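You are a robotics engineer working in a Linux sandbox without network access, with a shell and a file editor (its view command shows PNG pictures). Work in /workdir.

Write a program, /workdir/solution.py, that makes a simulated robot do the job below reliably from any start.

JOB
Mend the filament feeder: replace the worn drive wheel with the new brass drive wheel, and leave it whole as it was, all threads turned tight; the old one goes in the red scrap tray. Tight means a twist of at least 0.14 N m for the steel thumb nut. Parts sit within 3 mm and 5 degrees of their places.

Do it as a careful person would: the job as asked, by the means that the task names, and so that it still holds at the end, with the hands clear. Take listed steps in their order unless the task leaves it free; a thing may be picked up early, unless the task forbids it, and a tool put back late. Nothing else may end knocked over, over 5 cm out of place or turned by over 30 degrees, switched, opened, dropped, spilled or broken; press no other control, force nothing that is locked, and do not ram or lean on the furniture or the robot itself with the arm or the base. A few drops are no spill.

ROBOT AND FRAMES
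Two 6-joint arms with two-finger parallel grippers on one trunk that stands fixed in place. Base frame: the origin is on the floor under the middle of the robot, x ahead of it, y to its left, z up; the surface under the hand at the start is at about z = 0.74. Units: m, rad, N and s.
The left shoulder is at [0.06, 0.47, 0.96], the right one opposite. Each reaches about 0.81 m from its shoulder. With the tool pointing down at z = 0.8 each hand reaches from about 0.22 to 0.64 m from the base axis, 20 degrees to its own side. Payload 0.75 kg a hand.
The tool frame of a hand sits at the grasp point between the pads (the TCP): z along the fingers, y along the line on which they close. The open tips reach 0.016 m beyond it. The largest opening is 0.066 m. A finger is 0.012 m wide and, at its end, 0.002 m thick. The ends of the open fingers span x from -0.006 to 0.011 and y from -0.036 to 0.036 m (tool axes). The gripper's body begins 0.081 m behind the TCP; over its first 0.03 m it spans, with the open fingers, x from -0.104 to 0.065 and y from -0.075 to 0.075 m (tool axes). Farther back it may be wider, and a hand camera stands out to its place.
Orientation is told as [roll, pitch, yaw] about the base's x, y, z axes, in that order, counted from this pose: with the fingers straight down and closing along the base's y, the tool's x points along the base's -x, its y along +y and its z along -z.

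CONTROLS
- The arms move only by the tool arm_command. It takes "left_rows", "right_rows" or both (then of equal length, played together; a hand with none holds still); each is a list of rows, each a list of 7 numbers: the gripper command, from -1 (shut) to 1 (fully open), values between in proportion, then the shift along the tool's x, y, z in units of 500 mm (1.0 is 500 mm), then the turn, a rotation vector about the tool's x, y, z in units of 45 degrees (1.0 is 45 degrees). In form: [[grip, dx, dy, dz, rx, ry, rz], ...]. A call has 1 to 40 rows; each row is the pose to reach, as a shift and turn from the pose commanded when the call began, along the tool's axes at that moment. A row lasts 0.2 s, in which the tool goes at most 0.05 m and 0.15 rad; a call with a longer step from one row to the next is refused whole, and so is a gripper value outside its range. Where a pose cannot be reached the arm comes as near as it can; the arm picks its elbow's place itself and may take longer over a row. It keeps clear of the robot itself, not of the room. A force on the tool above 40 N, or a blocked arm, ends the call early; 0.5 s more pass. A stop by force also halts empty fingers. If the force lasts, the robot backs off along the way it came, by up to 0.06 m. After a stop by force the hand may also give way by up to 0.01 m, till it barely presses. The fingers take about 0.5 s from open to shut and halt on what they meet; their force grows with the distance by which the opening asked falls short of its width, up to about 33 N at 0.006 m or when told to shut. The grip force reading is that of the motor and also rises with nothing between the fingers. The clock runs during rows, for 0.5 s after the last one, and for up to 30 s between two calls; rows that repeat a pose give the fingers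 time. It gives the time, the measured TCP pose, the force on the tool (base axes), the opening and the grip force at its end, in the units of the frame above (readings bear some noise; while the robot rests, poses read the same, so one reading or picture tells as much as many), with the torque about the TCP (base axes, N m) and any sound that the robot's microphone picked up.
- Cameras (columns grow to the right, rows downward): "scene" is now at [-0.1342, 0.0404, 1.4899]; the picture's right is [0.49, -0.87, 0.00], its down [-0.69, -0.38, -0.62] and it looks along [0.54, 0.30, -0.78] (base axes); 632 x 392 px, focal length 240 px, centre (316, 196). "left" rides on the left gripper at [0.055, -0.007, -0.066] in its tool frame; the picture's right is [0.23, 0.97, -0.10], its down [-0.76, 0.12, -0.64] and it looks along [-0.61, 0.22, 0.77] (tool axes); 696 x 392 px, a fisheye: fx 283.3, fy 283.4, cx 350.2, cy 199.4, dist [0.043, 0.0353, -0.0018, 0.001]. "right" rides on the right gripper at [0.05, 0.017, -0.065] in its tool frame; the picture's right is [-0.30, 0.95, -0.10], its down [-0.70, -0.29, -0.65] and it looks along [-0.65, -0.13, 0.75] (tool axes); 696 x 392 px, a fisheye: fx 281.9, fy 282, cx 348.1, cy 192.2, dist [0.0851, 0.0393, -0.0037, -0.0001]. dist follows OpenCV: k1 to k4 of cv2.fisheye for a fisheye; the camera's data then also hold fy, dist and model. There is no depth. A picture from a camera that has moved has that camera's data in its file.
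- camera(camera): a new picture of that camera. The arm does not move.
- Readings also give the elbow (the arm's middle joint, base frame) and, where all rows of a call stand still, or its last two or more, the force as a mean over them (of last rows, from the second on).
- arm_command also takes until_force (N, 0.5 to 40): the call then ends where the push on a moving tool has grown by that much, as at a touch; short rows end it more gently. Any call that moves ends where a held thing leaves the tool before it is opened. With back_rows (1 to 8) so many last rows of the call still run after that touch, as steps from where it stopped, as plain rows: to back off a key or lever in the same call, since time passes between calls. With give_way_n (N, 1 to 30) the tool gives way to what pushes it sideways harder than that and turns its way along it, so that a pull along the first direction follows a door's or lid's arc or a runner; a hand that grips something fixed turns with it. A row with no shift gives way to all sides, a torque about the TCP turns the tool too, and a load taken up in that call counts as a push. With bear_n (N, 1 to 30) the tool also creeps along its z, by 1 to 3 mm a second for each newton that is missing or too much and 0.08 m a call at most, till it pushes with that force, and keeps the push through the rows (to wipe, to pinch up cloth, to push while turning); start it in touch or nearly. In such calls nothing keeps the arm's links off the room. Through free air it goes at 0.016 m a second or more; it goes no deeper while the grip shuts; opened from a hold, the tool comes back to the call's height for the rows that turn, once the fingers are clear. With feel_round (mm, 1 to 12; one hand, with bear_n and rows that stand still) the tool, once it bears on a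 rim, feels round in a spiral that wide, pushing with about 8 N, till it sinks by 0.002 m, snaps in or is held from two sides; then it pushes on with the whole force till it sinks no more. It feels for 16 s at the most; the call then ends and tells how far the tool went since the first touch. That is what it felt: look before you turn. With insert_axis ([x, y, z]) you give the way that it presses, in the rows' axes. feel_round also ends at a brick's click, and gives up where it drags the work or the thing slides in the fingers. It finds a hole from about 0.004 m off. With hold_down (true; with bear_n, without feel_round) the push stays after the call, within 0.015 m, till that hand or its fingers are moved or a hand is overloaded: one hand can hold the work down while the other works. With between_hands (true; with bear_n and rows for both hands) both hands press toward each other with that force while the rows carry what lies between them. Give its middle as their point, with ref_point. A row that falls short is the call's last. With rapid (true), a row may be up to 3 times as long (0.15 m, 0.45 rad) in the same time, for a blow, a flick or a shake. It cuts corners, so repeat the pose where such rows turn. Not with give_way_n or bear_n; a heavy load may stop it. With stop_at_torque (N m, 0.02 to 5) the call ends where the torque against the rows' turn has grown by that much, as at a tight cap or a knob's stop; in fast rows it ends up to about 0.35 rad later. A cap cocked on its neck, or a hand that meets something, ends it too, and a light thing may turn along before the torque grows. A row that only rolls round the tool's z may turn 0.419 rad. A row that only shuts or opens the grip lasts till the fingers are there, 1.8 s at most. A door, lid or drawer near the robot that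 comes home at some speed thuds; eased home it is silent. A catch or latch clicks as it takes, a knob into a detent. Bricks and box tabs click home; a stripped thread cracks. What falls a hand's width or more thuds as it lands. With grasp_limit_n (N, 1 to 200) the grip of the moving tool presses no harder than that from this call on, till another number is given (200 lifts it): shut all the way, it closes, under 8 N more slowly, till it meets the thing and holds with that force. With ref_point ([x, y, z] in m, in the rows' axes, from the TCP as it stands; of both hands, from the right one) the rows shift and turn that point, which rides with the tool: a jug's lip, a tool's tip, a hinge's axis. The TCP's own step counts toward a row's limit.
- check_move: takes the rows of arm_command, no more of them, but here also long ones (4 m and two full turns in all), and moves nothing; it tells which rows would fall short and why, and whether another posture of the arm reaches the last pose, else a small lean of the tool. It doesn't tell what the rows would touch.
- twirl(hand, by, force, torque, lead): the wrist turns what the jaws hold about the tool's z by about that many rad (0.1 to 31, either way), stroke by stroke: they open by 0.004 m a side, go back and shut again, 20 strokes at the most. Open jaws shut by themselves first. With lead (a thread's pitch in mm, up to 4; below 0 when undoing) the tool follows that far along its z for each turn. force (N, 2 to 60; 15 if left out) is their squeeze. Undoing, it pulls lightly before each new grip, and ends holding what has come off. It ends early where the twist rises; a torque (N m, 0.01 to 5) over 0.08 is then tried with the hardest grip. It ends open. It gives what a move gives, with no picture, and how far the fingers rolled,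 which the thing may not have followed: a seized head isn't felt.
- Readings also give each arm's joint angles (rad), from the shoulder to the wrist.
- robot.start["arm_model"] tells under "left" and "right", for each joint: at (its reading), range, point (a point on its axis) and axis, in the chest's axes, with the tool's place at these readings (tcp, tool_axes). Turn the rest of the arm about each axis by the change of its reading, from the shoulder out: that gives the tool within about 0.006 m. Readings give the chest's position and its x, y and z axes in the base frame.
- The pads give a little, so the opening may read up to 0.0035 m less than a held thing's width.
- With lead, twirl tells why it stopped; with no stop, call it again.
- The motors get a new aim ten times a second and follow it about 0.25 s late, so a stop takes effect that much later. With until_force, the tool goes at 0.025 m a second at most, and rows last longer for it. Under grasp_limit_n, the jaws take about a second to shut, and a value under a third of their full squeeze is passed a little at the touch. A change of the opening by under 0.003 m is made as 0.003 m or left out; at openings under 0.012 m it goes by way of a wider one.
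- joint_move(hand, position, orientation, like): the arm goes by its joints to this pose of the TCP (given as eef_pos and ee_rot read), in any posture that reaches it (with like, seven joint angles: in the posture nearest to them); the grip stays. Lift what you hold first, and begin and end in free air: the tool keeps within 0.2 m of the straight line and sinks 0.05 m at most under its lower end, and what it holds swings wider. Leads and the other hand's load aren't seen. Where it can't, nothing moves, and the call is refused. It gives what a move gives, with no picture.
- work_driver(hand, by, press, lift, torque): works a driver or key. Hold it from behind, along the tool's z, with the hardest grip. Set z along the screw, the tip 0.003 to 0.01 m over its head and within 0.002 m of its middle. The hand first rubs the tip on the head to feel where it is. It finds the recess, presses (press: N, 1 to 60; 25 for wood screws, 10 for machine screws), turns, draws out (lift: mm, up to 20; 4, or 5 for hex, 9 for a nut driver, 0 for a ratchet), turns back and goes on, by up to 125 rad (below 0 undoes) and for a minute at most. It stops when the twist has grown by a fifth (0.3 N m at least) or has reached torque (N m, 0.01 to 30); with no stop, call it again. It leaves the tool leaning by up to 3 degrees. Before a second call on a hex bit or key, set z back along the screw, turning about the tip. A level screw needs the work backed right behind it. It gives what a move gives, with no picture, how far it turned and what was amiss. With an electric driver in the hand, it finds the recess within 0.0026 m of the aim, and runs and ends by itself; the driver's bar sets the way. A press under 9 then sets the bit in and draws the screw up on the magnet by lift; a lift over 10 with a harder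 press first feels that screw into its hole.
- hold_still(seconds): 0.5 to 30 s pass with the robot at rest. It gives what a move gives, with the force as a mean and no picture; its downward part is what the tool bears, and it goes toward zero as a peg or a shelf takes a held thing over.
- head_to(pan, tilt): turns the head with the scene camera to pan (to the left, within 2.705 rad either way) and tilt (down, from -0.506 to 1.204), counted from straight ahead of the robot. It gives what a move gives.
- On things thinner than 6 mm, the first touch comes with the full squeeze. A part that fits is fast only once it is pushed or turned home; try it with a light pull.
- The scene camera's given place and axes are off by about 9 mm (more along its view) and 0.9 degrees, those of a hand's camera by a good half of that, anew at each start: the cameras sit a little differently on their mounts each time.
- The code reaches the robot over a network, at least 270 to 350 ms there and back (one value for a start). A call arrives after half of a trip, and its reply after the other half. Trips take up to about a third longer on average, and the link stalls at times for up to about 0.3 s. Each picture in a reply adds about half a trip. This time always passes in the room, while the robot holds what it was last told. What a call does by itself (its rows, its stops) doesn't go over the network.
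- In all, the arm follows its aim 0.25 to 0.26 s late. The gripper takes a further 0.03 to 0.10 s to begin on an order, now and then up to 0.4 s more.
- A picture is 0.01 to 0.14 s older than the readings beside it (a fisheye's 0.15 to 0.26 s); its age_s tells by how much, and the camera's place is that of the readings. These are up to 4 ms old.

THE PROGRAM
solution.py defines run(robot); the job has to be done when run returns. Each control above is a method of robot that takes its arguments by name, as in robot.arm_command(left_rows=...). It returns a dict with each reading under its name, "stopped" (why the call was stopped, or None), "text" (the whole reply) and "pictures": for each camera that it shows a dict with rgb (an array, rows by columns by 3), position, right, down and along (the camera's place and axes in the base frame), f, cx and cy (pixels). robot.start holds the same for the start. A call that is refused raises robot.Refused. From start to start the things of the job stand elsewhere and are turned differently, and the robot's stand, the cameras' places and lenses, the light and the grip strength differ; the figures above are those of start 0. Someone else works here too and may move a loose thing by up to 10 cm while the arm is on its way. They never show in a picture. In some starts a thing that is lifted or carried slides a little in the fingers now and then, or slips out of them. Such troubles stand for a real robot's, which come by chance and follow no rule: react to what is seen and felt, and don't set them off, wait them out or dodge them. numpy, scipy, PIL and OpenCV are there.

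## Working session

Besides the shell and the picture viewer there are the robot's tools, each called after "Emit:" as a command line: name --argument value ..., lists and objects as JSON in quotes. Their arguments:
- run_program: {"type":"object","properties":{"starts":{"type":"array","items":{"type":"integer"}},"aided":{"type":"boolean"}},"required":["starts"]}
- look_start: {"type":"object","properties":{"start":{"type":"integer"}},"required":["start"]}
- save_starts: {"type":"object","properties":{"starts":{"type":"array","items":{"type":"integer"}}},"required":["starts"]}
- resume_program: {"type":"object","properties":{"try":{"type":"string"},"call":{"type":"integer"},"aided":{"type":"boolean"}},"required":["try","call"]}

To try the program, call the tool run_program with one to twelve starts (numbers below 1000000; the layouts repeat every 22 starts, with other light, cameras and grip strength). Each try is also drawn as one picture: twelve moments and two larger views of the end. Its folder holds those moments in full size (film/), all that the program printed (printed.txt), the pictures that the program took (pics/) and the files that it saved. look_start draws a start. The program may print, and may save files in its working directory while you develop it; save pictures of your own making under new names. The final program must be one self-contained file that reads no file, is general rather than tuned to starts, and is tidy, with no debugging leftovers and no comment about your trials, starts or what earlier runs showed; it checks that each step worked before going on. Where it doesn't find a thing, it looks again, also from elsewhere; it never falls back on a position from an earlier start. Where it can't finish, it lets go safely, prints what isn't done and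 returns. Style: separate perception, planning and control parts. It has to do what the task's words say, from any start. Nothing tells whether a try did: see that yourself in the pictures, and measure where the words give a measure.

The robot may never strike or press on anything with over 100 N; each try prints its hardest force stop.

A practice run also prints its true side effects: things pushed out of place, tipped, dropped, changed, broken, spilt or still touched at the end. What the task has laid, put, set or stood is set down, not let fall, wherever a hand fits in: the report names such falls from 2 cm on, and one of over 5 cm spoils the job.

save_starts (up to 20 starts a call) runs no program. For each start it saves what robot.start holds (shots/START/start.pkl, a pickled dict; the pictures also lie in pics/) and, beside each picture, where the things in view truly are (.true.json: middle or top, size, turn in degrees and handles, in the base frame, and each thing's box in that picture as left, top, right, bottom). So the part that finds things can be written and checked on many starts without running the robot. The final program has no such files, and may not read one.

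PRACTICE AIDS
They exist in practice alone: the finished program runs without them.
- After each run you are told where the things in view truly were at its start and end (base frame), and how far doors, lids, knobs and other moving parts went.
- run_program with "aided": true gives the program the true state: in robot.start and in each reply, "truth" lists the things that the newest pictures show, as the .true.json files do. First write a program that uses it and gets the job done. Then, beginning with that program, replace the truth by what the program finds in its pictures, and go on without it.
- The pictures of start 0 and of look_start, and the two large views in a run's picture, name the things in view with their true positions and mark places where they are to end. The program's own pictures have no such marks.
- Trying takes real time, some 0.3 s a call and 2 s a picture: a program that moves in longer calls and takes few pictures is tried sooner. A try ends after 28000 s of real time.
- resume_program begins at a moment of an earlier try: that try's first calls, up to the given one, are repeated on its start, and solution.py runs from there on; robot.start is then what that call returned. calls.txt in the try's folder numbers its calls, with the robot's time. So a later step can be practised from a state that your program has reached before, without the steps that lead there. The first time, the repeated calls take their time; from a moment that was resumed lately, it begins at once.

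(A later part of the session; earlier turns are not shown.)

Emit:
run_program --starts '[6017,6018,6019,6020,6021,6022,6023,6024,6025,6026,6027]'

```text
start 6017: the program ran to its end; ended at 1487 s after 682 calls; force stops 0; side effects: none; picture: runs/046_start6017/film.png
truly, at the start (base frame, m): brass drive wheel middle [0.373, -0.005, 0.745], turned 67.0 degrees; feeder cover middle [0.523, 0.136, 0.831], turned -90.0 degrees; steel thumb nut middle [0.524, 0.183, 0.842], turned -90.0 degrees; steel thumb nut middle [0.523, 0.088, 0.842], turned 2.0 degrees; red hand wheel middle [0.523, 0.136, 0.843], turned -90.0 degrees; scrap top [0.442, -0.11, 0.738], turned -152.0 degrees; red scrap tray middle [0.442, -0.11, 0.747], turned -152.0 degrees; leaflet middle [0.716, 0.2, 0.877], turned -94.0 degrees
truly, at the end (base frame, m): brass drive wheel middle [0.524, 0.136, 0.799], turned 52.0 degrees; white gear middle [0.524, 0.135, 0.818], turned -90.0 degrees; feeder cover middle [0.524, 0.135, 0.831], turned -91.0 degrees; steel thumb nut middle [0.524, 0.183, 0.842], turned -118.0 degrees; steel thumb nut middle [0.523, 0.088, 0.842], turned -119.0 degrees; red hand wheel middle [0.523, 0.136, 0.843], turned -92.0 degrees; worn drive wheel middle [0.442, -0.11, 0.749], turned -93.0 degrees; scrap top [0.442, -0.109, 0.738], turned -152.0 degrees; red scrap tray middle [0.442, -0.109, 0.747], turned -152.0 degrees
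The feeder is whole again with the brass drive wheel, and the worn one is in the scrap tray.

start 6018: the program ran to its end; ended at 1449 s after 676 calls; force stops 0; side effects: none; picture: runs/046_start6018/film.png
truly, at the start (base frame, m): brass drive wheel middle [0.363, -0.044, 0.747], turned 66.0 degrees; white gear middle [0.497, 0.141, 0.818], turned -84.0 degrees; feeder cover middle [0.497, 0.141, 0.831], turned -84.0 degrees; steel thumb nut middle [0.492, 0.187, 0.842], turned -168.0 degrees; steel thumb nut middle [0.501, 0.094, 0.842], turned -84.0 degrees; red hand wheel middle [0.497, 0.141, 0.843], turned -84.0 degrees; worn drive wheel middle [0.497, 0.141, 0.8], turned -84.0 degrees; scrap top [0.533, -0.039, 0.741], turned 23.0 degrees; red scrap tray middle [0.533, -0.039, 0.749], turned 23.0 degrees; leaflet middle [0.711, 0.21, 0.859], turned -90.0 degrees
truly, at the end (base frame, m): feeder cover middle [0.497, 0.14, 0.831], turned -84.0 degrees; steel thumb nut middle [0.492, 0.187, 0.842], turned -56.0 degrees; steel thumb nut middle [0.501, 0.094, 0.842], turned -110.0 degrees; red hand wheel middle [0.497, 0.141, 0.843], turned -84.0 degrees; worn drive wheel middle [0.539, -0.034, 0.751], turned -81.0 degrees; scrap top [0.533, -0.039, 0.741], turned 23.0 degrees
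The feeder is whole again with the brass drive wheel, and the worn one is in the scrap tray.

start 6019: the program ran to its end; ended at 1189 s after 597 calls; force stops 0; side effects: none; picture: runs/046_start6019/film.png
truly, at the start (base frame, m): brass drive wheel middle [0.46, -0.108, 0.744], turned 159.0 degrees; white gear middle [0.531, 0.185, 0.812], turned -88.0 degrees; feeder cover middle [0.531, 0.185, 0.825], turned -88.0 degrees; steel thumb nut middle [0.529, 0.23, 0.836], turned 24.0 degrees; steel thumb nut middle [0.532, 0.14, 0.836], turned -52.0 degrees; red hand wheel middle [0.531, 0.185, 0.836], turned -88.0 degrees; worn drive wheel middle [0.531, 0.185, 0.795], turned -88.0 degrees; scrap top [0.591, -0.066, 0.738], turned 142.0 degrees; red scrap tray middle [0.591, -0.066, 0.747], turned 142.0 degrees
truly, at the end (base frame, m): feeder cover middle [0.531, 0.185, 0.825], turned -88.0 degrees; steel thumb nut middle [0.529, 0.23, 0.835], turned 148.0 degrees; steel thumb nut middle [0.532, 0.14, 0.835], turned 9.0 degrees; red hand wheel middle [0.531, 0.185, 0.836], turned -88.0 degrees; worn drive wheel middle [0.596, -0.063, 0.748], turned -38.0 degrees; scrap top [0.591, -0.066, 0.738], turned 142.0 degrees
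The feeder is whole again with the brass drive wheel, and the worn one is in the scrap tray.

start 6020: the program ran to its end; ended at 1422 s after 647 calls; force stops 0; side effects: none; picture: runs/046_start6020/film.png
truly, at the start (base frame, m): brass drive wheel middle [0.394, -0.047, 0.744], turned 131.0 degrees; white gear middle [0.502, 0.095, 0.813], turned -91.0 degrees; feeder cover middle [0.502, 0.095, 0.825], turned -91.0 degrees; steel thumb nut middle [0.502, 0.14, 0.837], turned -52.0 degrees; steel thumb nut middle [0.501, 0.049, 0.837], turned 1.0 degrees; red hand wheel middle [0.502, 0.095, 0.837], turned -91.0 degrees; worn drive wheel middle [0.502, 0.095, 0.795], turned -91.0 degrees; scrap top [0.498, -0.124, 0.737], turned -100.0 degrees; red scrap tray middle [0.498, -0.124, 0.746], turned -100.0 degrees
truly, at the end (base frame, m): brass drive wheel middle [0.502, 0.095, 0.795], turned 115.0 degrees; white gear middle [0.502, 0.094, 0.813], turned -91.0 degrees; feeder cover middle [0.501, 0.095, 0.825], turned -91.0 degrees; steel thumb nut middle [0.502, 0.14, 0.836], turned -75.0 degrees; steel thumb nut middle [0.501, 0.049, 0.836], turned -162.0 degrees; red hand wheel middle [0.502, 0.095, 0.837], turned -91.0 degrees; worn drive wheel middle [0.499, -0.125, 0.748], turned -100.0 degrees; scrap top [0.498, -0.124, 0.737], turned -100.0 degrees; red scrap tray middle [0.498, -0.124, 0.746], turned -100.0 degrees
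The feeder is whole again with the brass drive wheel, and the worn one is in the scrap tray.

start 6021: the program ran to its end; ended at 1719 s after 762 calls; force stops 0; side effects: none; picture: runs/046_start6021/film.png
truly, at the start (base frame, m): brass drive wheel middle [0.352, -0.026, 0.758], turned 145.0 degrees; feeder cover middle [0.504, 0.128, 0.843], turned -95.0 degrees; steel thumb nut middle [0.507, 0.175, 0.854], turned -121.0 degrees; steel thumb nut middle [0.5, 0.081, 0.853], turned -95.0 degrees; red hand wheel middle [0.504, 0.128, 0.854], turned -95.0 degrees; scrap top [0.503, -0.087, 0.751], turned 48.0 degrees; red scrap tray middle [0.503, -0.087, 0.759], turned 48.0 degrees
truly, at the end (base frame, m): feeder cover middle [0.504, 0.128, 0.843], turned -95.0 degrees; steel thumb nut middle [0.507, 0.175, 0.853], turned -80.0 degrees; steel thumb nut middle [0.5, 0.081, 0.853], turned -88.0 degrees; red hand wheel middle [0.504, 0.128, 0.854], turned -95.0 degrees; worn drive wheel middle [0.507, -0.085, 0.762], turned -69.0 degrees; scrap top [0.503, -0.087, 0.751], turned 48.0 degrees; red scrap tray middle [0.503, -0.087, 0.759], turned 48.0 degrees
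The feeder is whole again with the brass drive wheel, and the worn one is in the scrap tray.

start 6022: the program ran to its end; ended at 1587 s after 717 calls; force stops 0; side effects: none; picture: runs/046_start6022/film.png
truly, at the start (base frame, m): brass drive wheel middle [0.542, -0.093, 0.741], turned -88.0 degrees; feeder cover middle [0.554, 0.18, 0.825], turned -87.0 degrees; steel thumb nut middle [0.551, 0.227, 0.837], turned -94.0 degrees; steel thumb nut middle [0.556, 0.133, 0.836], turned -87.0 degrees; red hand wheel middle [0.554, 0.18, 0.837], turned -87.0 degrees; scrap top [0.461, -0.02, 0.734], turned -3.0 degrees; red scrap tray middle [0.461, -0.02, 0.743], turned -3.0 degrees
truly, at the end (base frame, m): feeder cover middle [0.554, 0.18, 0.825], turned -88.0 degrees; steel thumb nut middle [0.551, 0.227, 0.836], turned -105.0 degrees; steel thumb nut middle [0.556, 0.133, 0.836], turned -161.0 degrees; red hand wheel middle [0.554, 0.18, 0.837], turned -87.0 degrees; worn drive wheel middle [0.462, -0.02, 0.745], turned -79.0 degrees; scrap top [0.461, -0.02, 0.734], turned -3.0 degrees
The feeder is whole again with the brass drive wheel, and the worn one is in the scrap tray.

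start 6023: the program ran to its end; ended at 1843 s after 874 calls; force stops 0; side effects: none; picture: runs/046_start6023/film.png
truly, at the start (base frame, m): brass drive wheel middle [0.387, 0.054, 0.742], turned -7.0 degrees; feeder cover middle [0.525, 0.139, 0.822], turned -91.0 degrees; steel thumb nut middle [0.526, 0.184, 0.832], turned -91.0 degrees; steel thumb nut middle [0.524, 0.095, 0.832], turned -91.0 degrees; red hand wheel middle [0.525, 0.139, 0.833], turned -91.0 degrees; scrap top [0.466, -0.153, 0.736], turned 78.0 degrees; red scrap tray middle [0.466, -0.153, 0.745], turned 78.0 degrees
truly, at the end (base frame, m): feeder cover middle [0.525, 0.139, 0.822], turned -92.0 degrees; steel thumb nut middle [0.526, 0.184, 0.832], turned -116.0 degrees; steel thumb nut middle [0.524, 0.095, 0.832], turned -62.0 degrees; red hand wheel middle [0.525, 0.139, 0.833], turned -91.0 degrees; worn drive wheel middle [0.468, -0.151, 0.746], turned 22.0 degrees; scrap top [0.466, -0.153, 0.736], turned 78.0 degrees; red scrap tray middle [0.466, -0.153, 0.745], turned 78.0 degrees
The feeder is whole again with the brass drive wheel, and the worn one is in the scrap tray.

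start 6024: the program ran to its end; ended at 1524 s after 719 calls; force stops 0; side effects: none; picture: runs/046_start6024/film.png
truly, at the start (base frame, m): brass drive wheel middle [0.447, -0.236, 0.757], turned 35.0 degrees; feeder cover middle [0.542, 0.141, 0.837], turned -94.0 degrees; steel thumb nut middle [0.545, 0.186, 0.847], turned 170.0 degrees; steel thumb nut middle [0.539, 0.097, 0.847], turned 57.0 degrees; red hand wheel middle [0.542, 0.141, 0.848], turned -94.0 degrees; worn drive wheel middle [0.542, 0.141, 0.807], turned -94.0 degrees; scrap top [0.46, -0.046, 0.751], turned -1.0 degrees; red scrap tray middle [0.46, -0.046, 0.759], turned -1.0 degrees; leaflet middle [0.713, 0.102, 0.888], turned -86.0 degrees
truly, at the end (base frame, m): feeder cover middle [0.541, 0.142, 0.837], turned -94.0 degrees; steel thumb nut middle [0.545, 0.186, 0.847], turned -127.0 degrees; steel thumb nut middle [0.539, 0.097, 0.847], turned -78.0 degrees; red hand wheel middle [0.542, 0.141, 0.848], turned -94.0 degrees; worn drive wheel middle [0.468, -0.046, 0.761], turned -60.0 degrees; scrap top [0.46, -0.046, 0.751], turned -1.0 degrees; red scrap tray middle [0.46, -0.046, 0.759], turned -1.0 degrees
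The feeder is whole again with the brass drive wheel, and the worn one is in the scrap tray.

start 6025: the program ran to its end; ended at 995 s after 480 calls; force stops 0; side effects: none; picture: runs/046_start6025/film.png
truly, at the start (base frame, m): brass drive wheel middle [0.517, -0.158, 0.745], turned 3.0 degrees; white gear middle [0.488, 0.195, 0.814], turned -87.0 degrees; feeder cover middle [0.488, 0.195, 0.826], turned -87.0 degrees; steel thumb nut middle [0.485, 0.24, 0.836], turned -87.0 degrees; steel thumb nut middle [0.49, 0.15, 0.836], turned -87.0 degrees; red hand wheel middle [0.488, 0.195, 0.838], turned -87.0 degrees; worn drive wheel middle [0.488, 0.195, 0.796], turned -87.0 degrees; scrap top [0.435, 0.042, 0.739], turned -172.0 degrees; red scrap tray middle [0.435, 0.042, 0.747], turned -172.0 degrees; leaflet middle [0.714, 0.094, 0.87], turned -79.0 degrees
truly, at the end (base frame, m): feeder cover middle [0.488, 0.195, 0.826], turned -87.0 degrees; steel thumb nut middle [0.485, 0.24, 0.836], turned 51.0 degrees; steel thumb nut middle [0.49, 0.15, 0.836], turned 24.0 degrees; red hand wheel middle [0.488, 0.195, 0.838], turned -87.0 degrees; worn drive wheel middle [0.437, 0.043, 0.749], turned -52.0 degrees; scrap top [0.435, 0.042, 0.739], turned -172.0 degrees
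The feeder is whole again with the brass drive wheel, and the worn one is in the scrap tray.

start 6026: the program ran to its end; ended at 1581 s after 720 calls; force stops 0; side effects: none; picture: runs/046_start6026/film.png
truly, at the start (base frame, m): brass drive wheel middle [0.395, 0.028, 0.751], turned 2.0 degrees; white gear middle [0.511, 0.121, 0.821], turned -85.0 degrees; feeder cover middle [0.511, 0.121, 0.833], turned -85.0 degrees; steel thumb nut middle [0.507, 0.167, 0.844], turned -85.0 degrees; steel thumb nut middle [0.515, 0.076, 0.844], turned -85.0 degrees; red hand wheel middle [0.511, 0.121, 0.845], turned -85.0 degrees; worn drive wheel middle [0.511, 0.121, 0.803], turned -85.0 degrees; scrap top [0.502, -0.033, 0.744], turned 178.0 degrees; red scrap tray middle [0.502, -0.033, 0.753], turned 178.0 degrees
truly, at the end (base frame, m): brass drive wheel middle [0.512, 0.121, 0.803], turned -22.0 degrees; white gear middle [0.512, 0.121, 0.821], turned -85.0 degrees; feeder cover middle [0.511, 0.121, 0.833], turned -86.0 degrees; steel thumb nut middle [0.507, 0.167, 0.844], turned 9.0 degrees; steel thumb nut middle [0.515, 0.076, 0.844], turned -88.0 degrees; red hand wheel middle [0.511, 0.121, 0.845], turned -85.0 degrees; worn drive wheel middle [0.501, -0.034, 0.755], turned -49.0 degrees; scrap top [0.502, -0.033, 0.744], turned 178.0 degrees
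The feeder is whole again with the brass drive wheel, and the worn one is in the scrap tray.

start 6027: the program ran to its end; ended at 1660 s after 763 calls; force stops 0; side effects: none; picture: runs/046_start6027/film.png
truly, at the start (base frame, m): brass drive wheel middle [0.541, -0.06, 0.753], turned 54.0 degrees; feeder cover middle [0.501, 0.101, 0.833], turned -84.0 degrees; steel thumb nut middle [0.496, 0.145, 0.845], turned 107.0 degrees; steel thumb nut middle [0.505, 0.056, 0.845], turned 73.0 degrees; red hand wheel middle [0.501, 0.101, 0.845], turned -84.0 degrees; scrap top [0.38, -0.117, 0.747], turned 80.0 degrees; red scrap tray middle [0.38, -0.117, 0.755], turned 80.0 degrees
truly, at the end (base frame, m): feeder cover middle [0.501, 0.1, 0.833], turned -85.0 degrees; steel thumb nut middle [0.496, 0.145, 0.844], turned -121.0 degrees; steel thumb nut middle [0.505, 0.056, 0.844], turned 176.0 degrees; red hand wheel middle [0.501, 0.101, 0.845], turned -155.0 degrees; worn drive wheel middle [0.38, -0.119, 0.757], turned -83.0 degrees; scrap top [0.38, -0.117, 0.747], turned 80.0 degrees; red scrap tray middle [0.38, -0.117, 0.755], turned 80.0 degrees
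The feeder is whole again with the brass drive wheel, and the worn one is in the scrap tray.
```

```bash
cd /workdir && ls runs/046_start6027/pics | head -8; ls runs/046_start6027/pics | wc -l; for d in runs/04[56]_*; do echo "${d##*_} jm: $(grep joint_move $d/calls.txt | cut -d' ' -f1 | tr '\n' ' ') | scene $(ls $d/pics | grep -c 'scene.png') | pics $(ls $d/pics | grep -c '.png')"; done; grep -hv "s arm_command$\|s camera$\|s joint_move$\|s head_to$" runs/04[56]_*/calls.txt | head
```

```text
000_left.json
000_left.png
000_right.json
000_right.png
000_scene.json
000_scene.png
003_left.json
003_left.png
142
start6006 jm: 1 6 350 447  | scene 4 | pics 60
start6007 jm: 1 6 424 596  | scene 4 | pics 69
start6008 jm: 1 6 385 540  | scene 4 | pics 66
start6009 jm: 1 6 452 658 742  | scene 4 | pics 70
start6010 jm: 1 6 304 405 504  | scene 4 | pics 70
start6011 jm: 1 6 434 609  | scene 4 | pics 61
start6012 jm: 1 6 246 455 648  | scene 4 | pics 69
start6013 jm: 1 6 481 687  | scene 4 | pics 74
start6014 jm: 1 6 319 402  | scene 4 | pics 58
start6015 jm: 1 6 490 700  | scene 4 | pics 66
start6016 jm: 1 6 462 655  | scene 4 | pics 67
start6017 jm: 1 6 438 622  | scene 4 | pics 64
start6018 jm: 1 6 427 622  | scene 4 | pics 67
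start6019 jm: 1 6 409 518  | scene 4 | pics 67
start6020 jm: 1 6 407 576  | scene 4 | pics 64
start6021 jm: 1 6 496 703  | scene 4 | pics 66
start6022 jm: 1 6 464 633  | scene 4 | pics 70
start6023 jm: 1 6 207 541 800  | scene 4 | pics 69
start6024 jm: 1 6 94 222 491 661  | scene 4 | pics 79
start6025 jm: 1 6 347 433  | scene 4 | pics 64
start6026 jm: 1 6 459 644  | scene 4 | pics 64
start6027 jm: 1 6 446 679  | scene 4 | pics 71
```

View /workdir/runs/046_start6027/film.png

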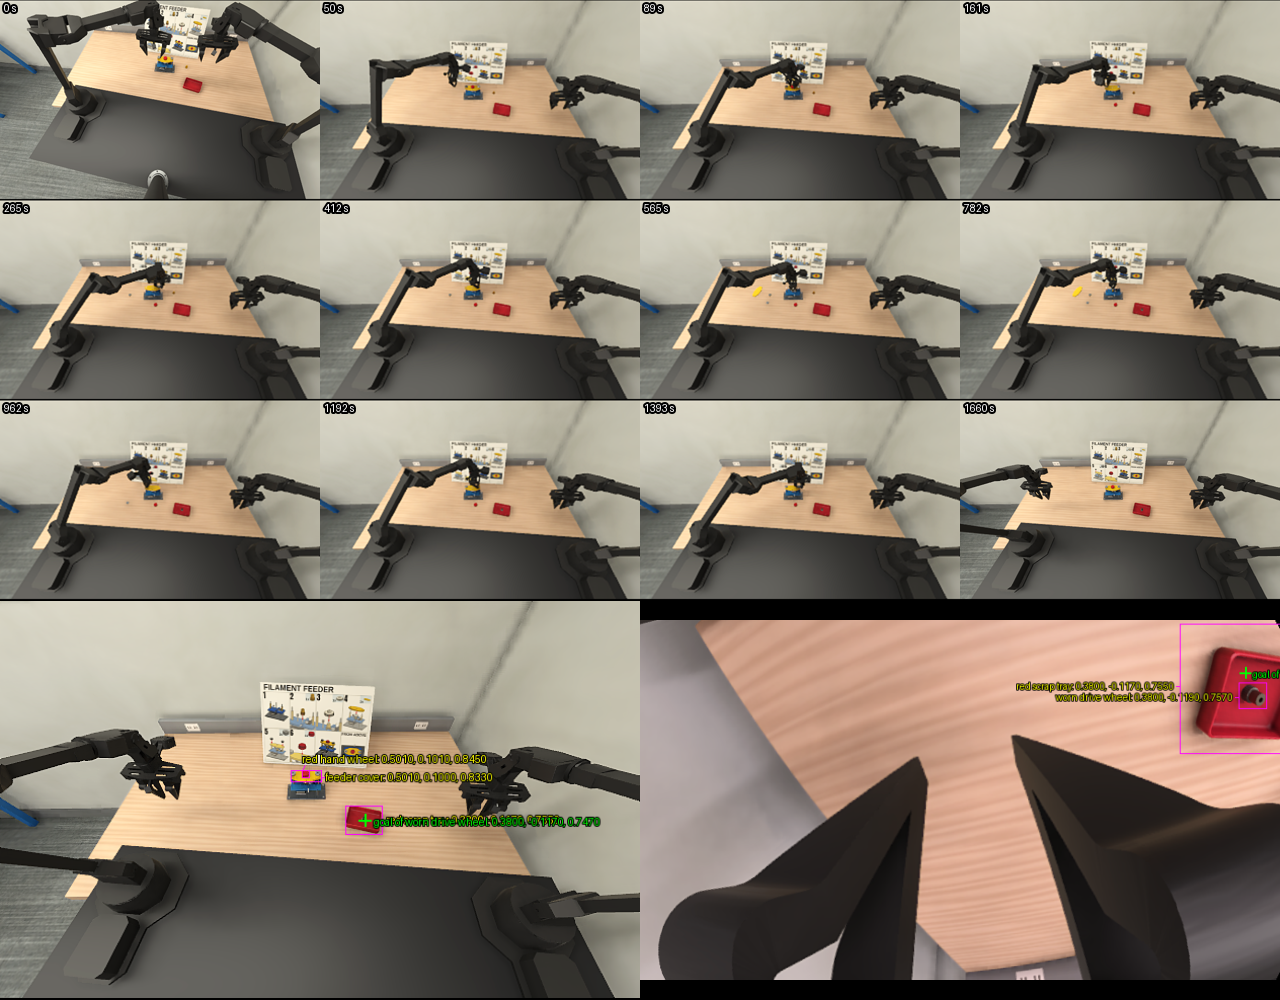

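```bash
cd /workdir && python - <<'E'
import glob,cv2,numpy as np,os
def pics(s):
    d=glob.glob(f'runs/04[56]_start{s}')[0]
    return sorted(((int(os.path.basename(p).split('_')[0]),p) for p in glob.glob(d+'/pics/*.png')))
rows=[]
for s,c in ((6009,658),(6009,742),(6010,304),(6012,246),(6023,207),(6024,94),(6024,222)):
    P=pics(s); b=[p for p in P if p[0]<c][-1:]; a=[p for p in P if p[0]>c][:3]
    row=[]
    for n,p in b+a:
        im=cv2.resize(cv2.imread(p),(430,242)); cv2.putText(im,f'{s} stop {c} pic {n}',(4,16),0,.55,(0,255,255),2); row.append(im)
    rows.append(np.hstack(row))
cv2.imwrite('/tmp/m.png',np.vstack(rows))
print([n for n,_ in pics(6027)]); print([n for n,_ in pics(6009)])
E
```

```text
[0, 0, 0, 3, 6, 9, 12, 14, 15, 18, 20, 23, 27, 30, 33, 36, 39, 43, 57, 58, 67, 117, 118, 125, 254, 255, 263, 274, 275, 282, 291, 292, 299, 311, 312, 320, 322, 324, 327, 337, 343, 345, 353, 354, 362, 368, 377, 380, 386, 400, 403, 409, 420, 423, 428, 439, 499, 535, 537, 547, 553, 563, 576, 740, 777, 780, 782, 789, 799, 808, 823]
[0, 0, 0, 3, 6, 9, 12, 14, 15, 18, 20, 23, 27, 30, 33, 36, 39, 43, 56, 57, 66, 125, 126, 134, 249, 250, 258, 265, 266, 274, 281, 282, 290, 302, 303, 310, 313, 315, 318, 328, 335, 337, 347, 348, 356, 362, 372, 375, 386, 395, 398, 405, 413, 425, 428, 435, 447, 506, 541, 543, 551, 564, 720, 786, 805, 829, 832, 838, 851, 863]
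```

View /tmp/m.png

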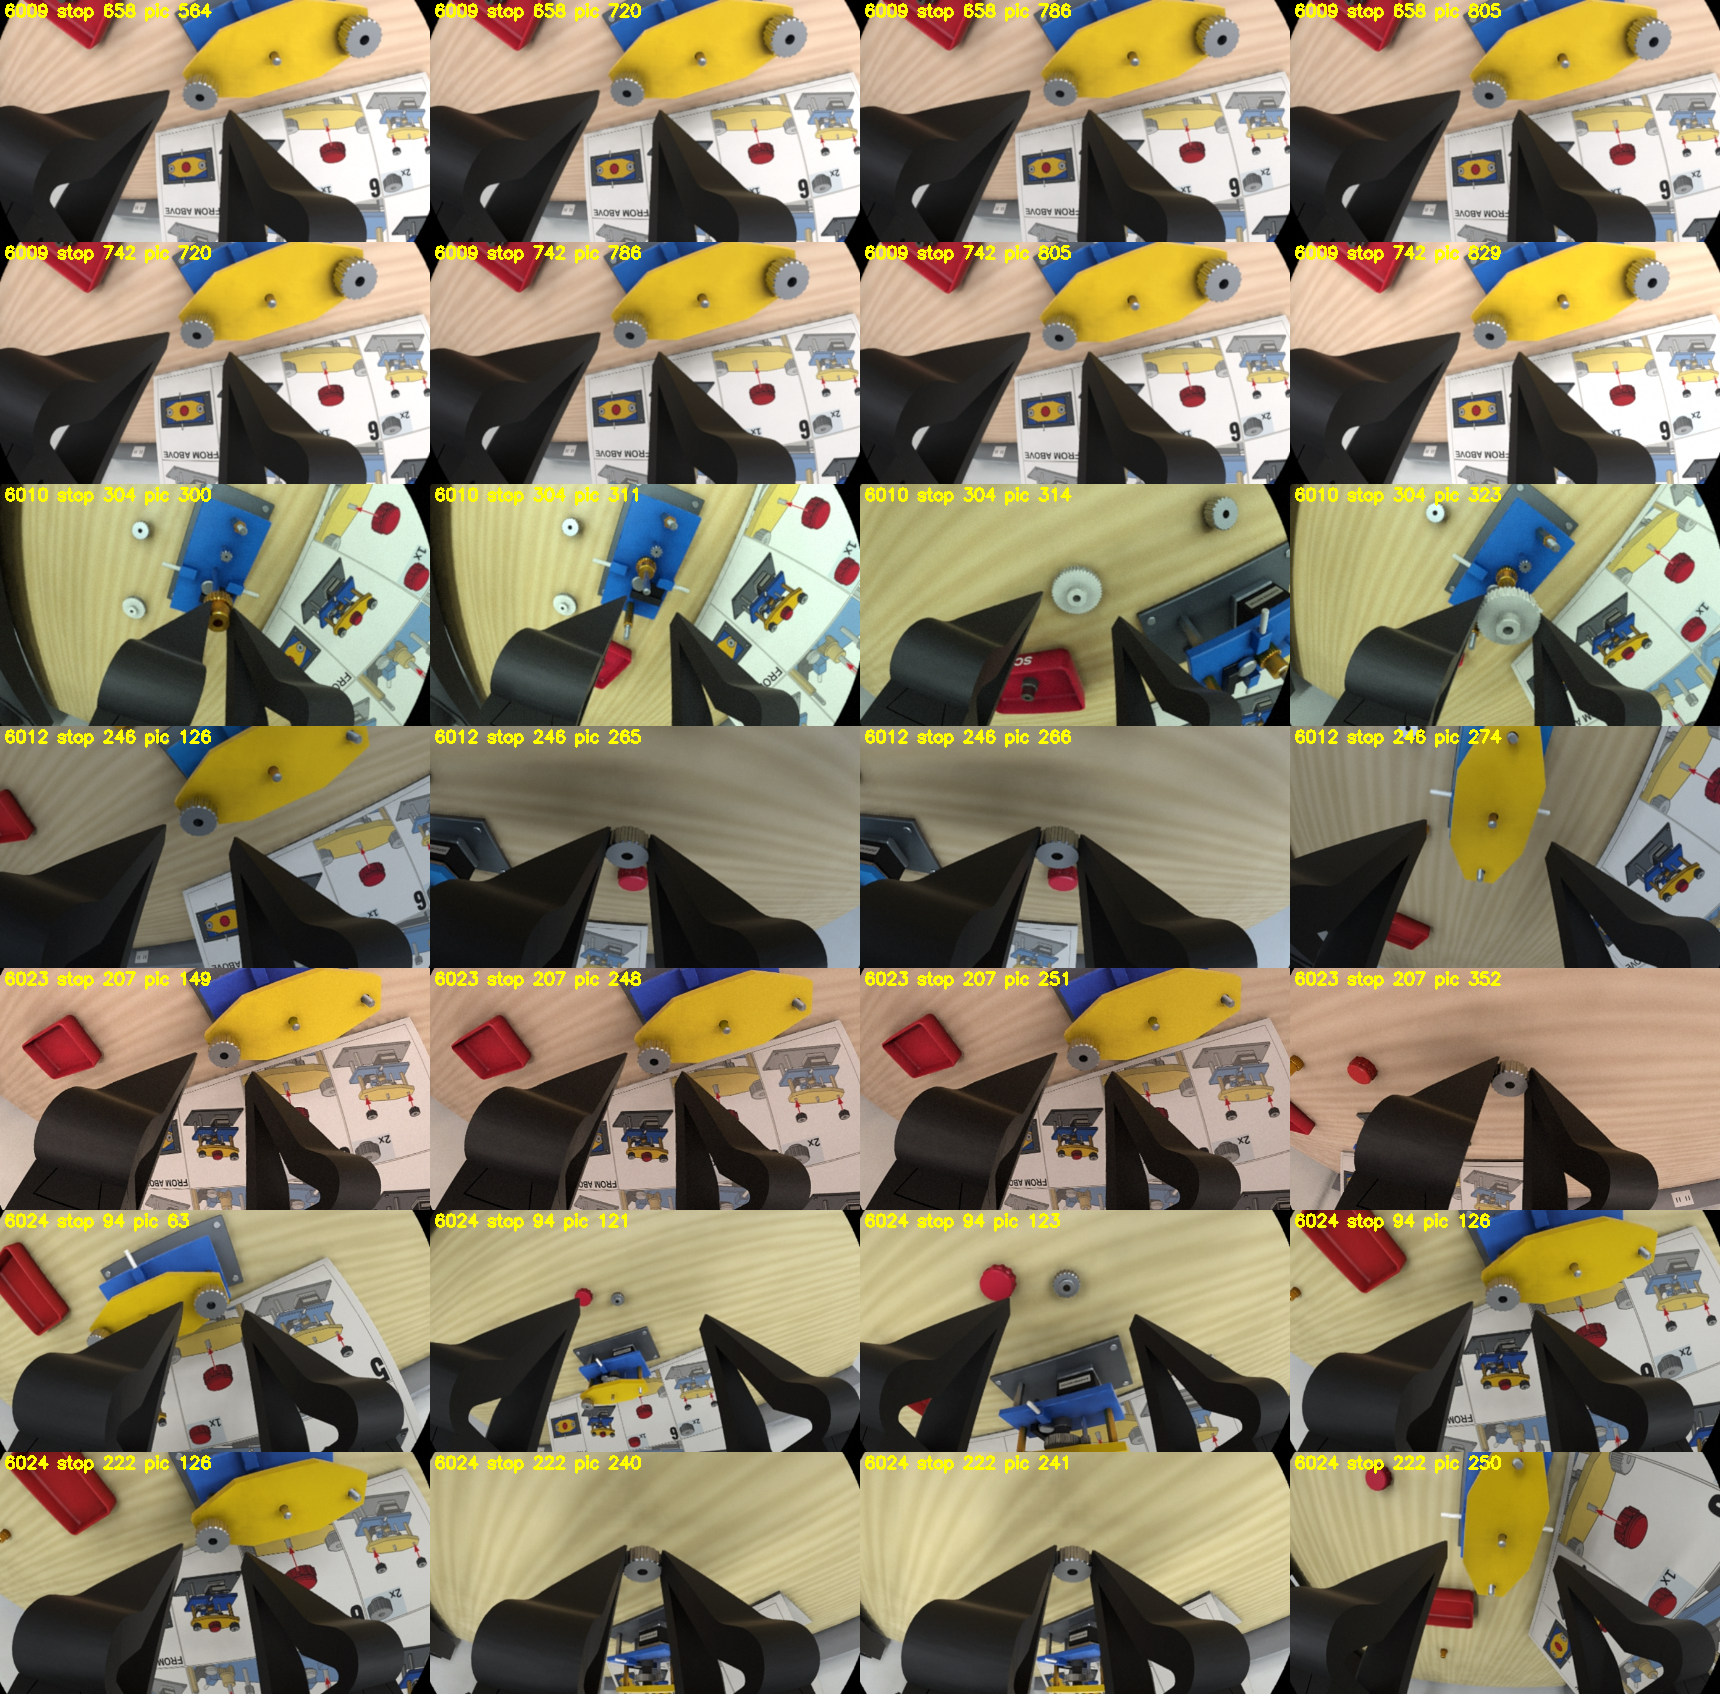

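```bash
cd /workdir && cat > dev/fp.py <<'E'
import glob,cv2,numpy as np,os
def pics(s):
    d=sorted(glob.glob(f'/workdir/runs/*_start{s}'))[-1]
    P=sorted(((int(os.path.basename(p).split('_')[0]),p) for p in glob.glob(d+'/pics/*.png')))[3:]
    C=[int(l.split()[0]) for l in open(d+'/calls.txt') if l.strip().endswith('camera')]
    assert len(P)==len(C),(s,len(P),len(C))
    return [(c,p) for c,(_,p) in zip(C,P)]
E
python - <<'E'
exec(open('/workdir/dev/fp.py').read())
rows=[]
for s,c in ((6010,304),(6012,246),(6023,207),(6024,94),(6024,222)):
    P=pics(s); b=[p for p in P if p[0]<c][-1:]; a=[p for p in P if p[0]>c][:3]
    row=[]
    for n,p in b+a:
        im=cv2.resize(cv2.imread(p),(430,242)); cv2.putText(im,f'{s} stop {c} call {n}',(4,16),0,.55,(0,255,255),2); row.append(im)
    rows.append(np.hstack(row))
cv2.imwrite('/tmp/m.png',np.vstack(rows))
print([n for n,_ in pics(6009)][-12:])
E
```

```text
[488, 490, 497, 510, 660, 725, 744, 767, 770, 776, 789, 801]
```

View /tmp/m.png

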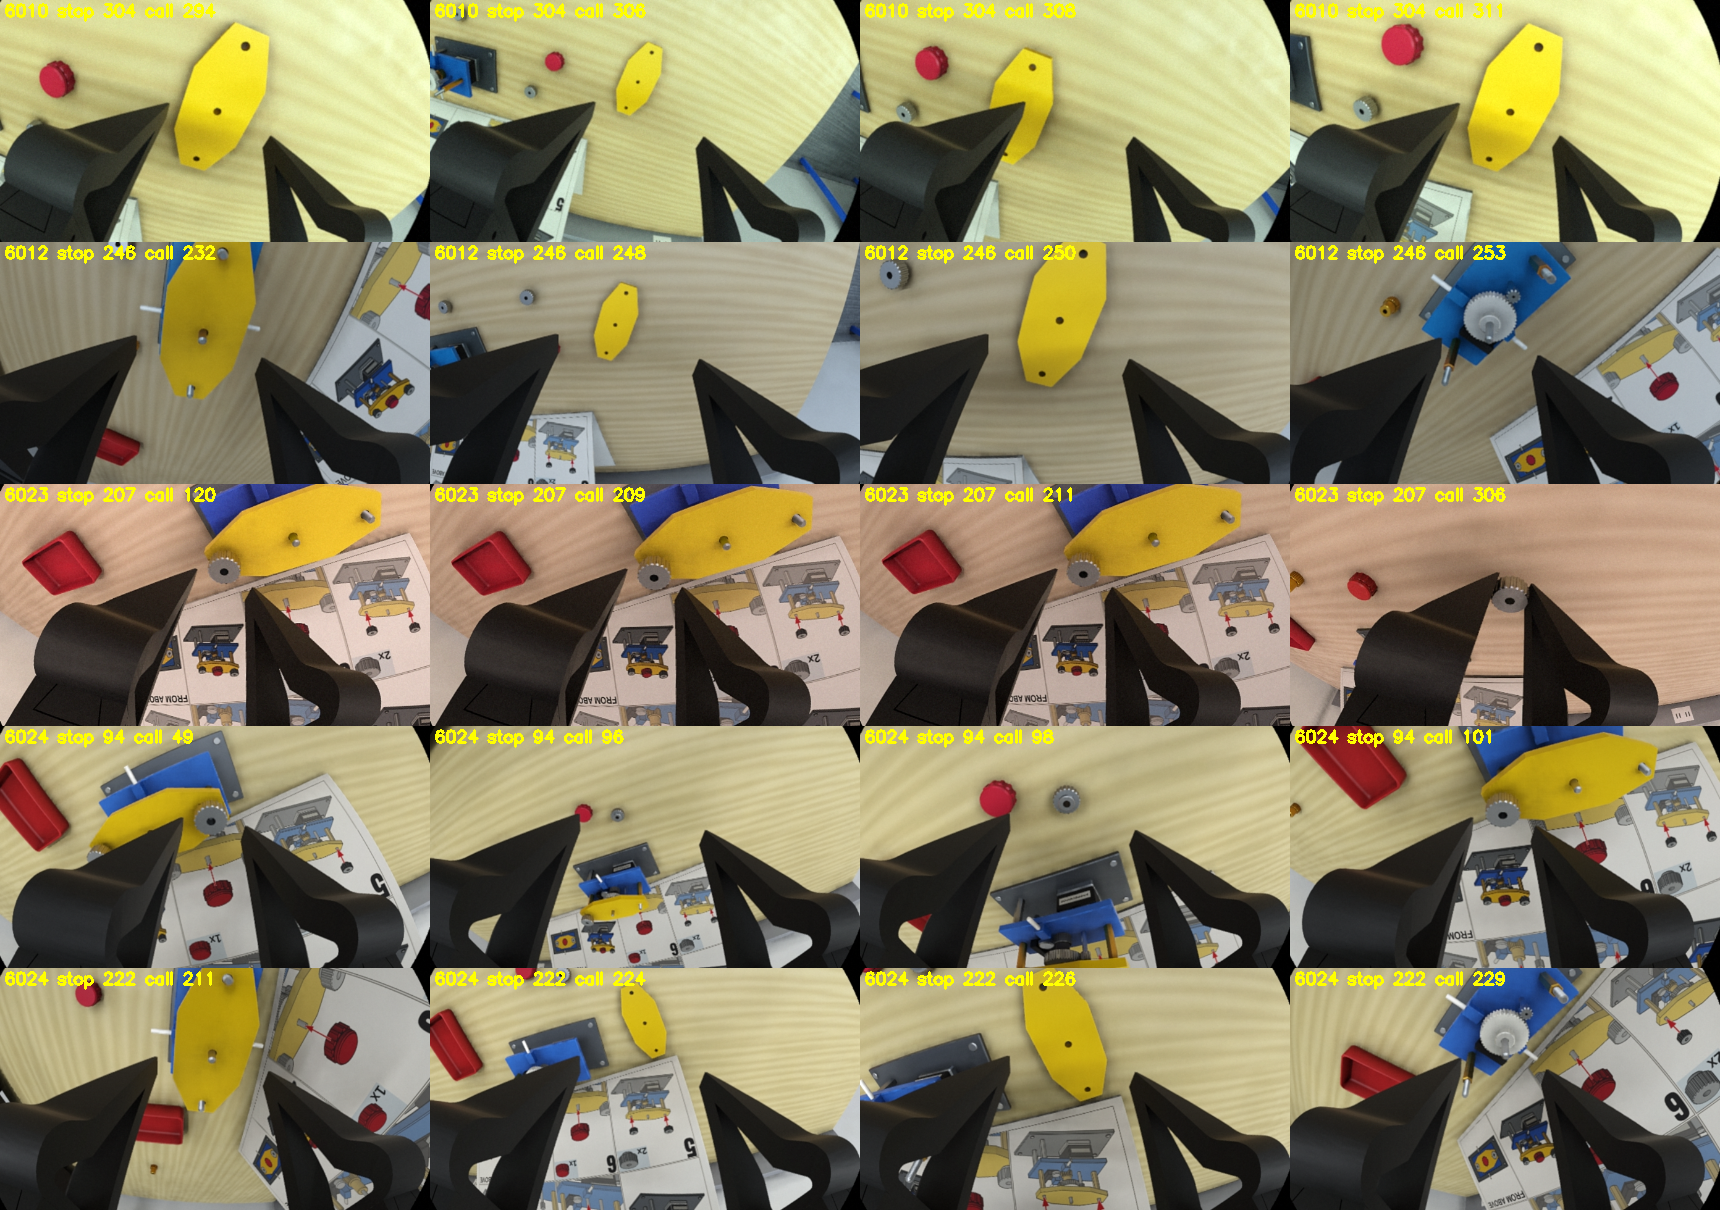

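```bash
cd /workdir && python - <<'E'
exec(open('/workdir/dev/fp.py').read())
import json
def area(im,h0,h1,s):
    hsv=cv2.cvtColor(im,cv2.COLOR_BGR2HSV); m=((hsv[...,0]>=h0)&(hsv[...,0]<=h1)&(hsv[...,1]>s)&(hsv[...,2]>60)).astype(np.uint8)
    m[:,:230]=0; m[:,470:]=0
    n,l,st,_=cv2.connectedComponentsWithStats(m); return st[1:,4].max() if n>1 else 0
cells=[]
for s in range(6006,6028):
    P=[p for p in pics(s)]; I=[cv2.imread(p) for _,p in P]
    Y=[area(i,18,34,175)>7000 for i in I]; Bl=[area(i,98,125,130)>2500 for i in I]
    k=next(k for k in range(34,len(P)) if Y[k] and not any(Y[k-7:k]))-1
    j=k
    while Bl[j]: j-=1
    while not Bl[j]: j-=1
    row=[]
    for q in (j,k,len(P)-1):
        row.append(cv2.resize(I[q][20:260,230:470],(190,190)))
    row=np.hstack(row); cv2.putText(row,str(s),(4,16),0,.55,(0,0,255),2); cells.append(cv2.copyMakeBorder(row,2,2,4,4,0))
cells+=[np.zeros_like(cells[0])]*2
cv2.imwrite('/tmp/m.png',np.vstack([np.hstack(cells[i:i+3]) for i in range(0,24,3)]))
E
cmp solution.py runs/046_start6027/solution.py && cmp solution.py runs/045_start6006/solution.py && echo "solution.py = tested file"; grep -n -i "start [0-9]\|trial\|earlier run\|debug" solution.py
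```

```text
solution.py = tested file
```

View /tmp/m.png

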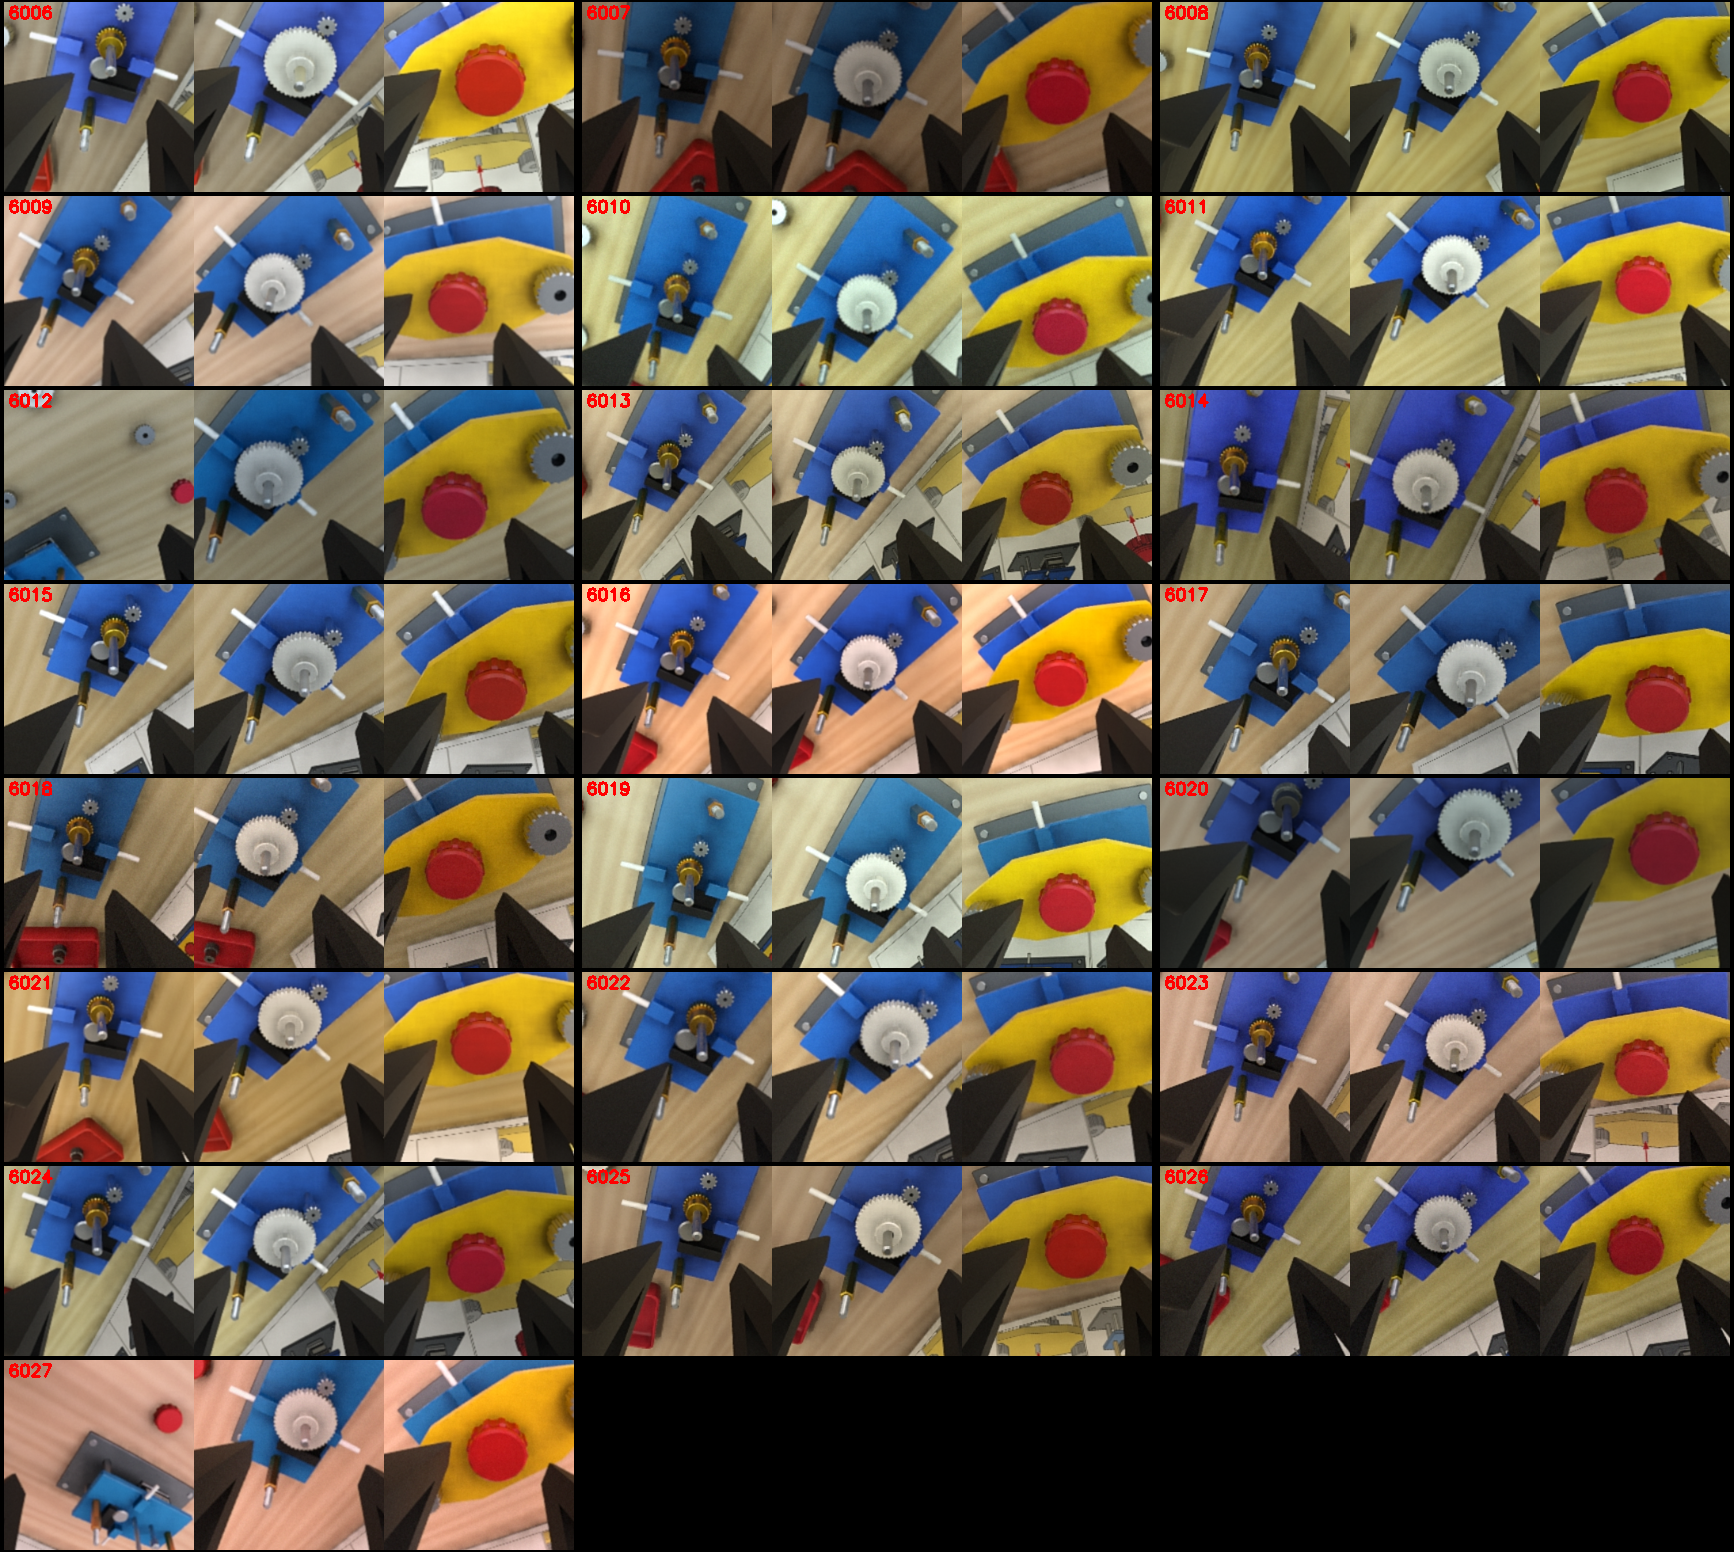

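```bash
cd /workdir && python - <<'E'
exec(open('/workdir/dev/fp.py').read())
def area(im,h0,h1,s):
    hsv=cv2.cvtColor(im,cv2.COLOR_BGR2HSV); m=((hsv[...,0]>=h0)&(hsv[...,0]<=h1)&(hsv[...,1]>s)&(hsv[...,2]>60)).astype(np.uint8)
    m[:,:230]=0; m[:,470:]=0
    n,l,st,_=cv2.connectedComponentsWithStats(m); return st[1:,4].max() if n>1 else 0
rows=[]
for s in (6012,6020,6027):
    P=pics(s); I=[cv2.imread(p) for _,p in P]; Y=[area(i,18,34,175)>7000 for i in I]
    k=next(k for k in range(34,len(P)) if Y[k] and not any(Y[k-7:k]))
    row=np.hstack([cv2.resize(I[q][0:280,210:490],(215,215)) for q in range(k-8,k)]); cv2.putText(row,str(s),(4,16),0,.55,(0,0,255),2); rows.append(row)
cv2.imwrite('/tmp/m.png',np.vstack(rows))
E
```

```text
(no output)
```

View /tmp/m.png

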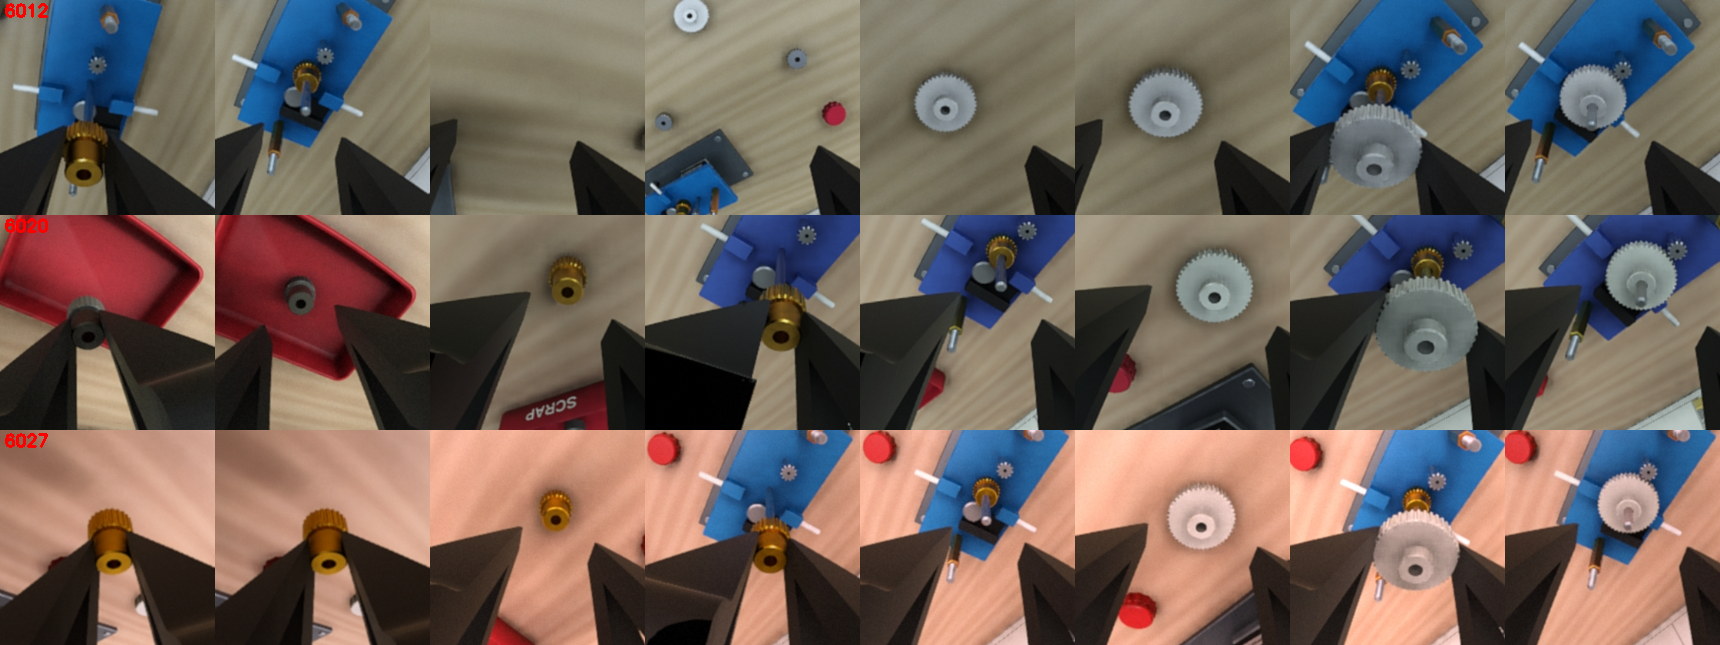

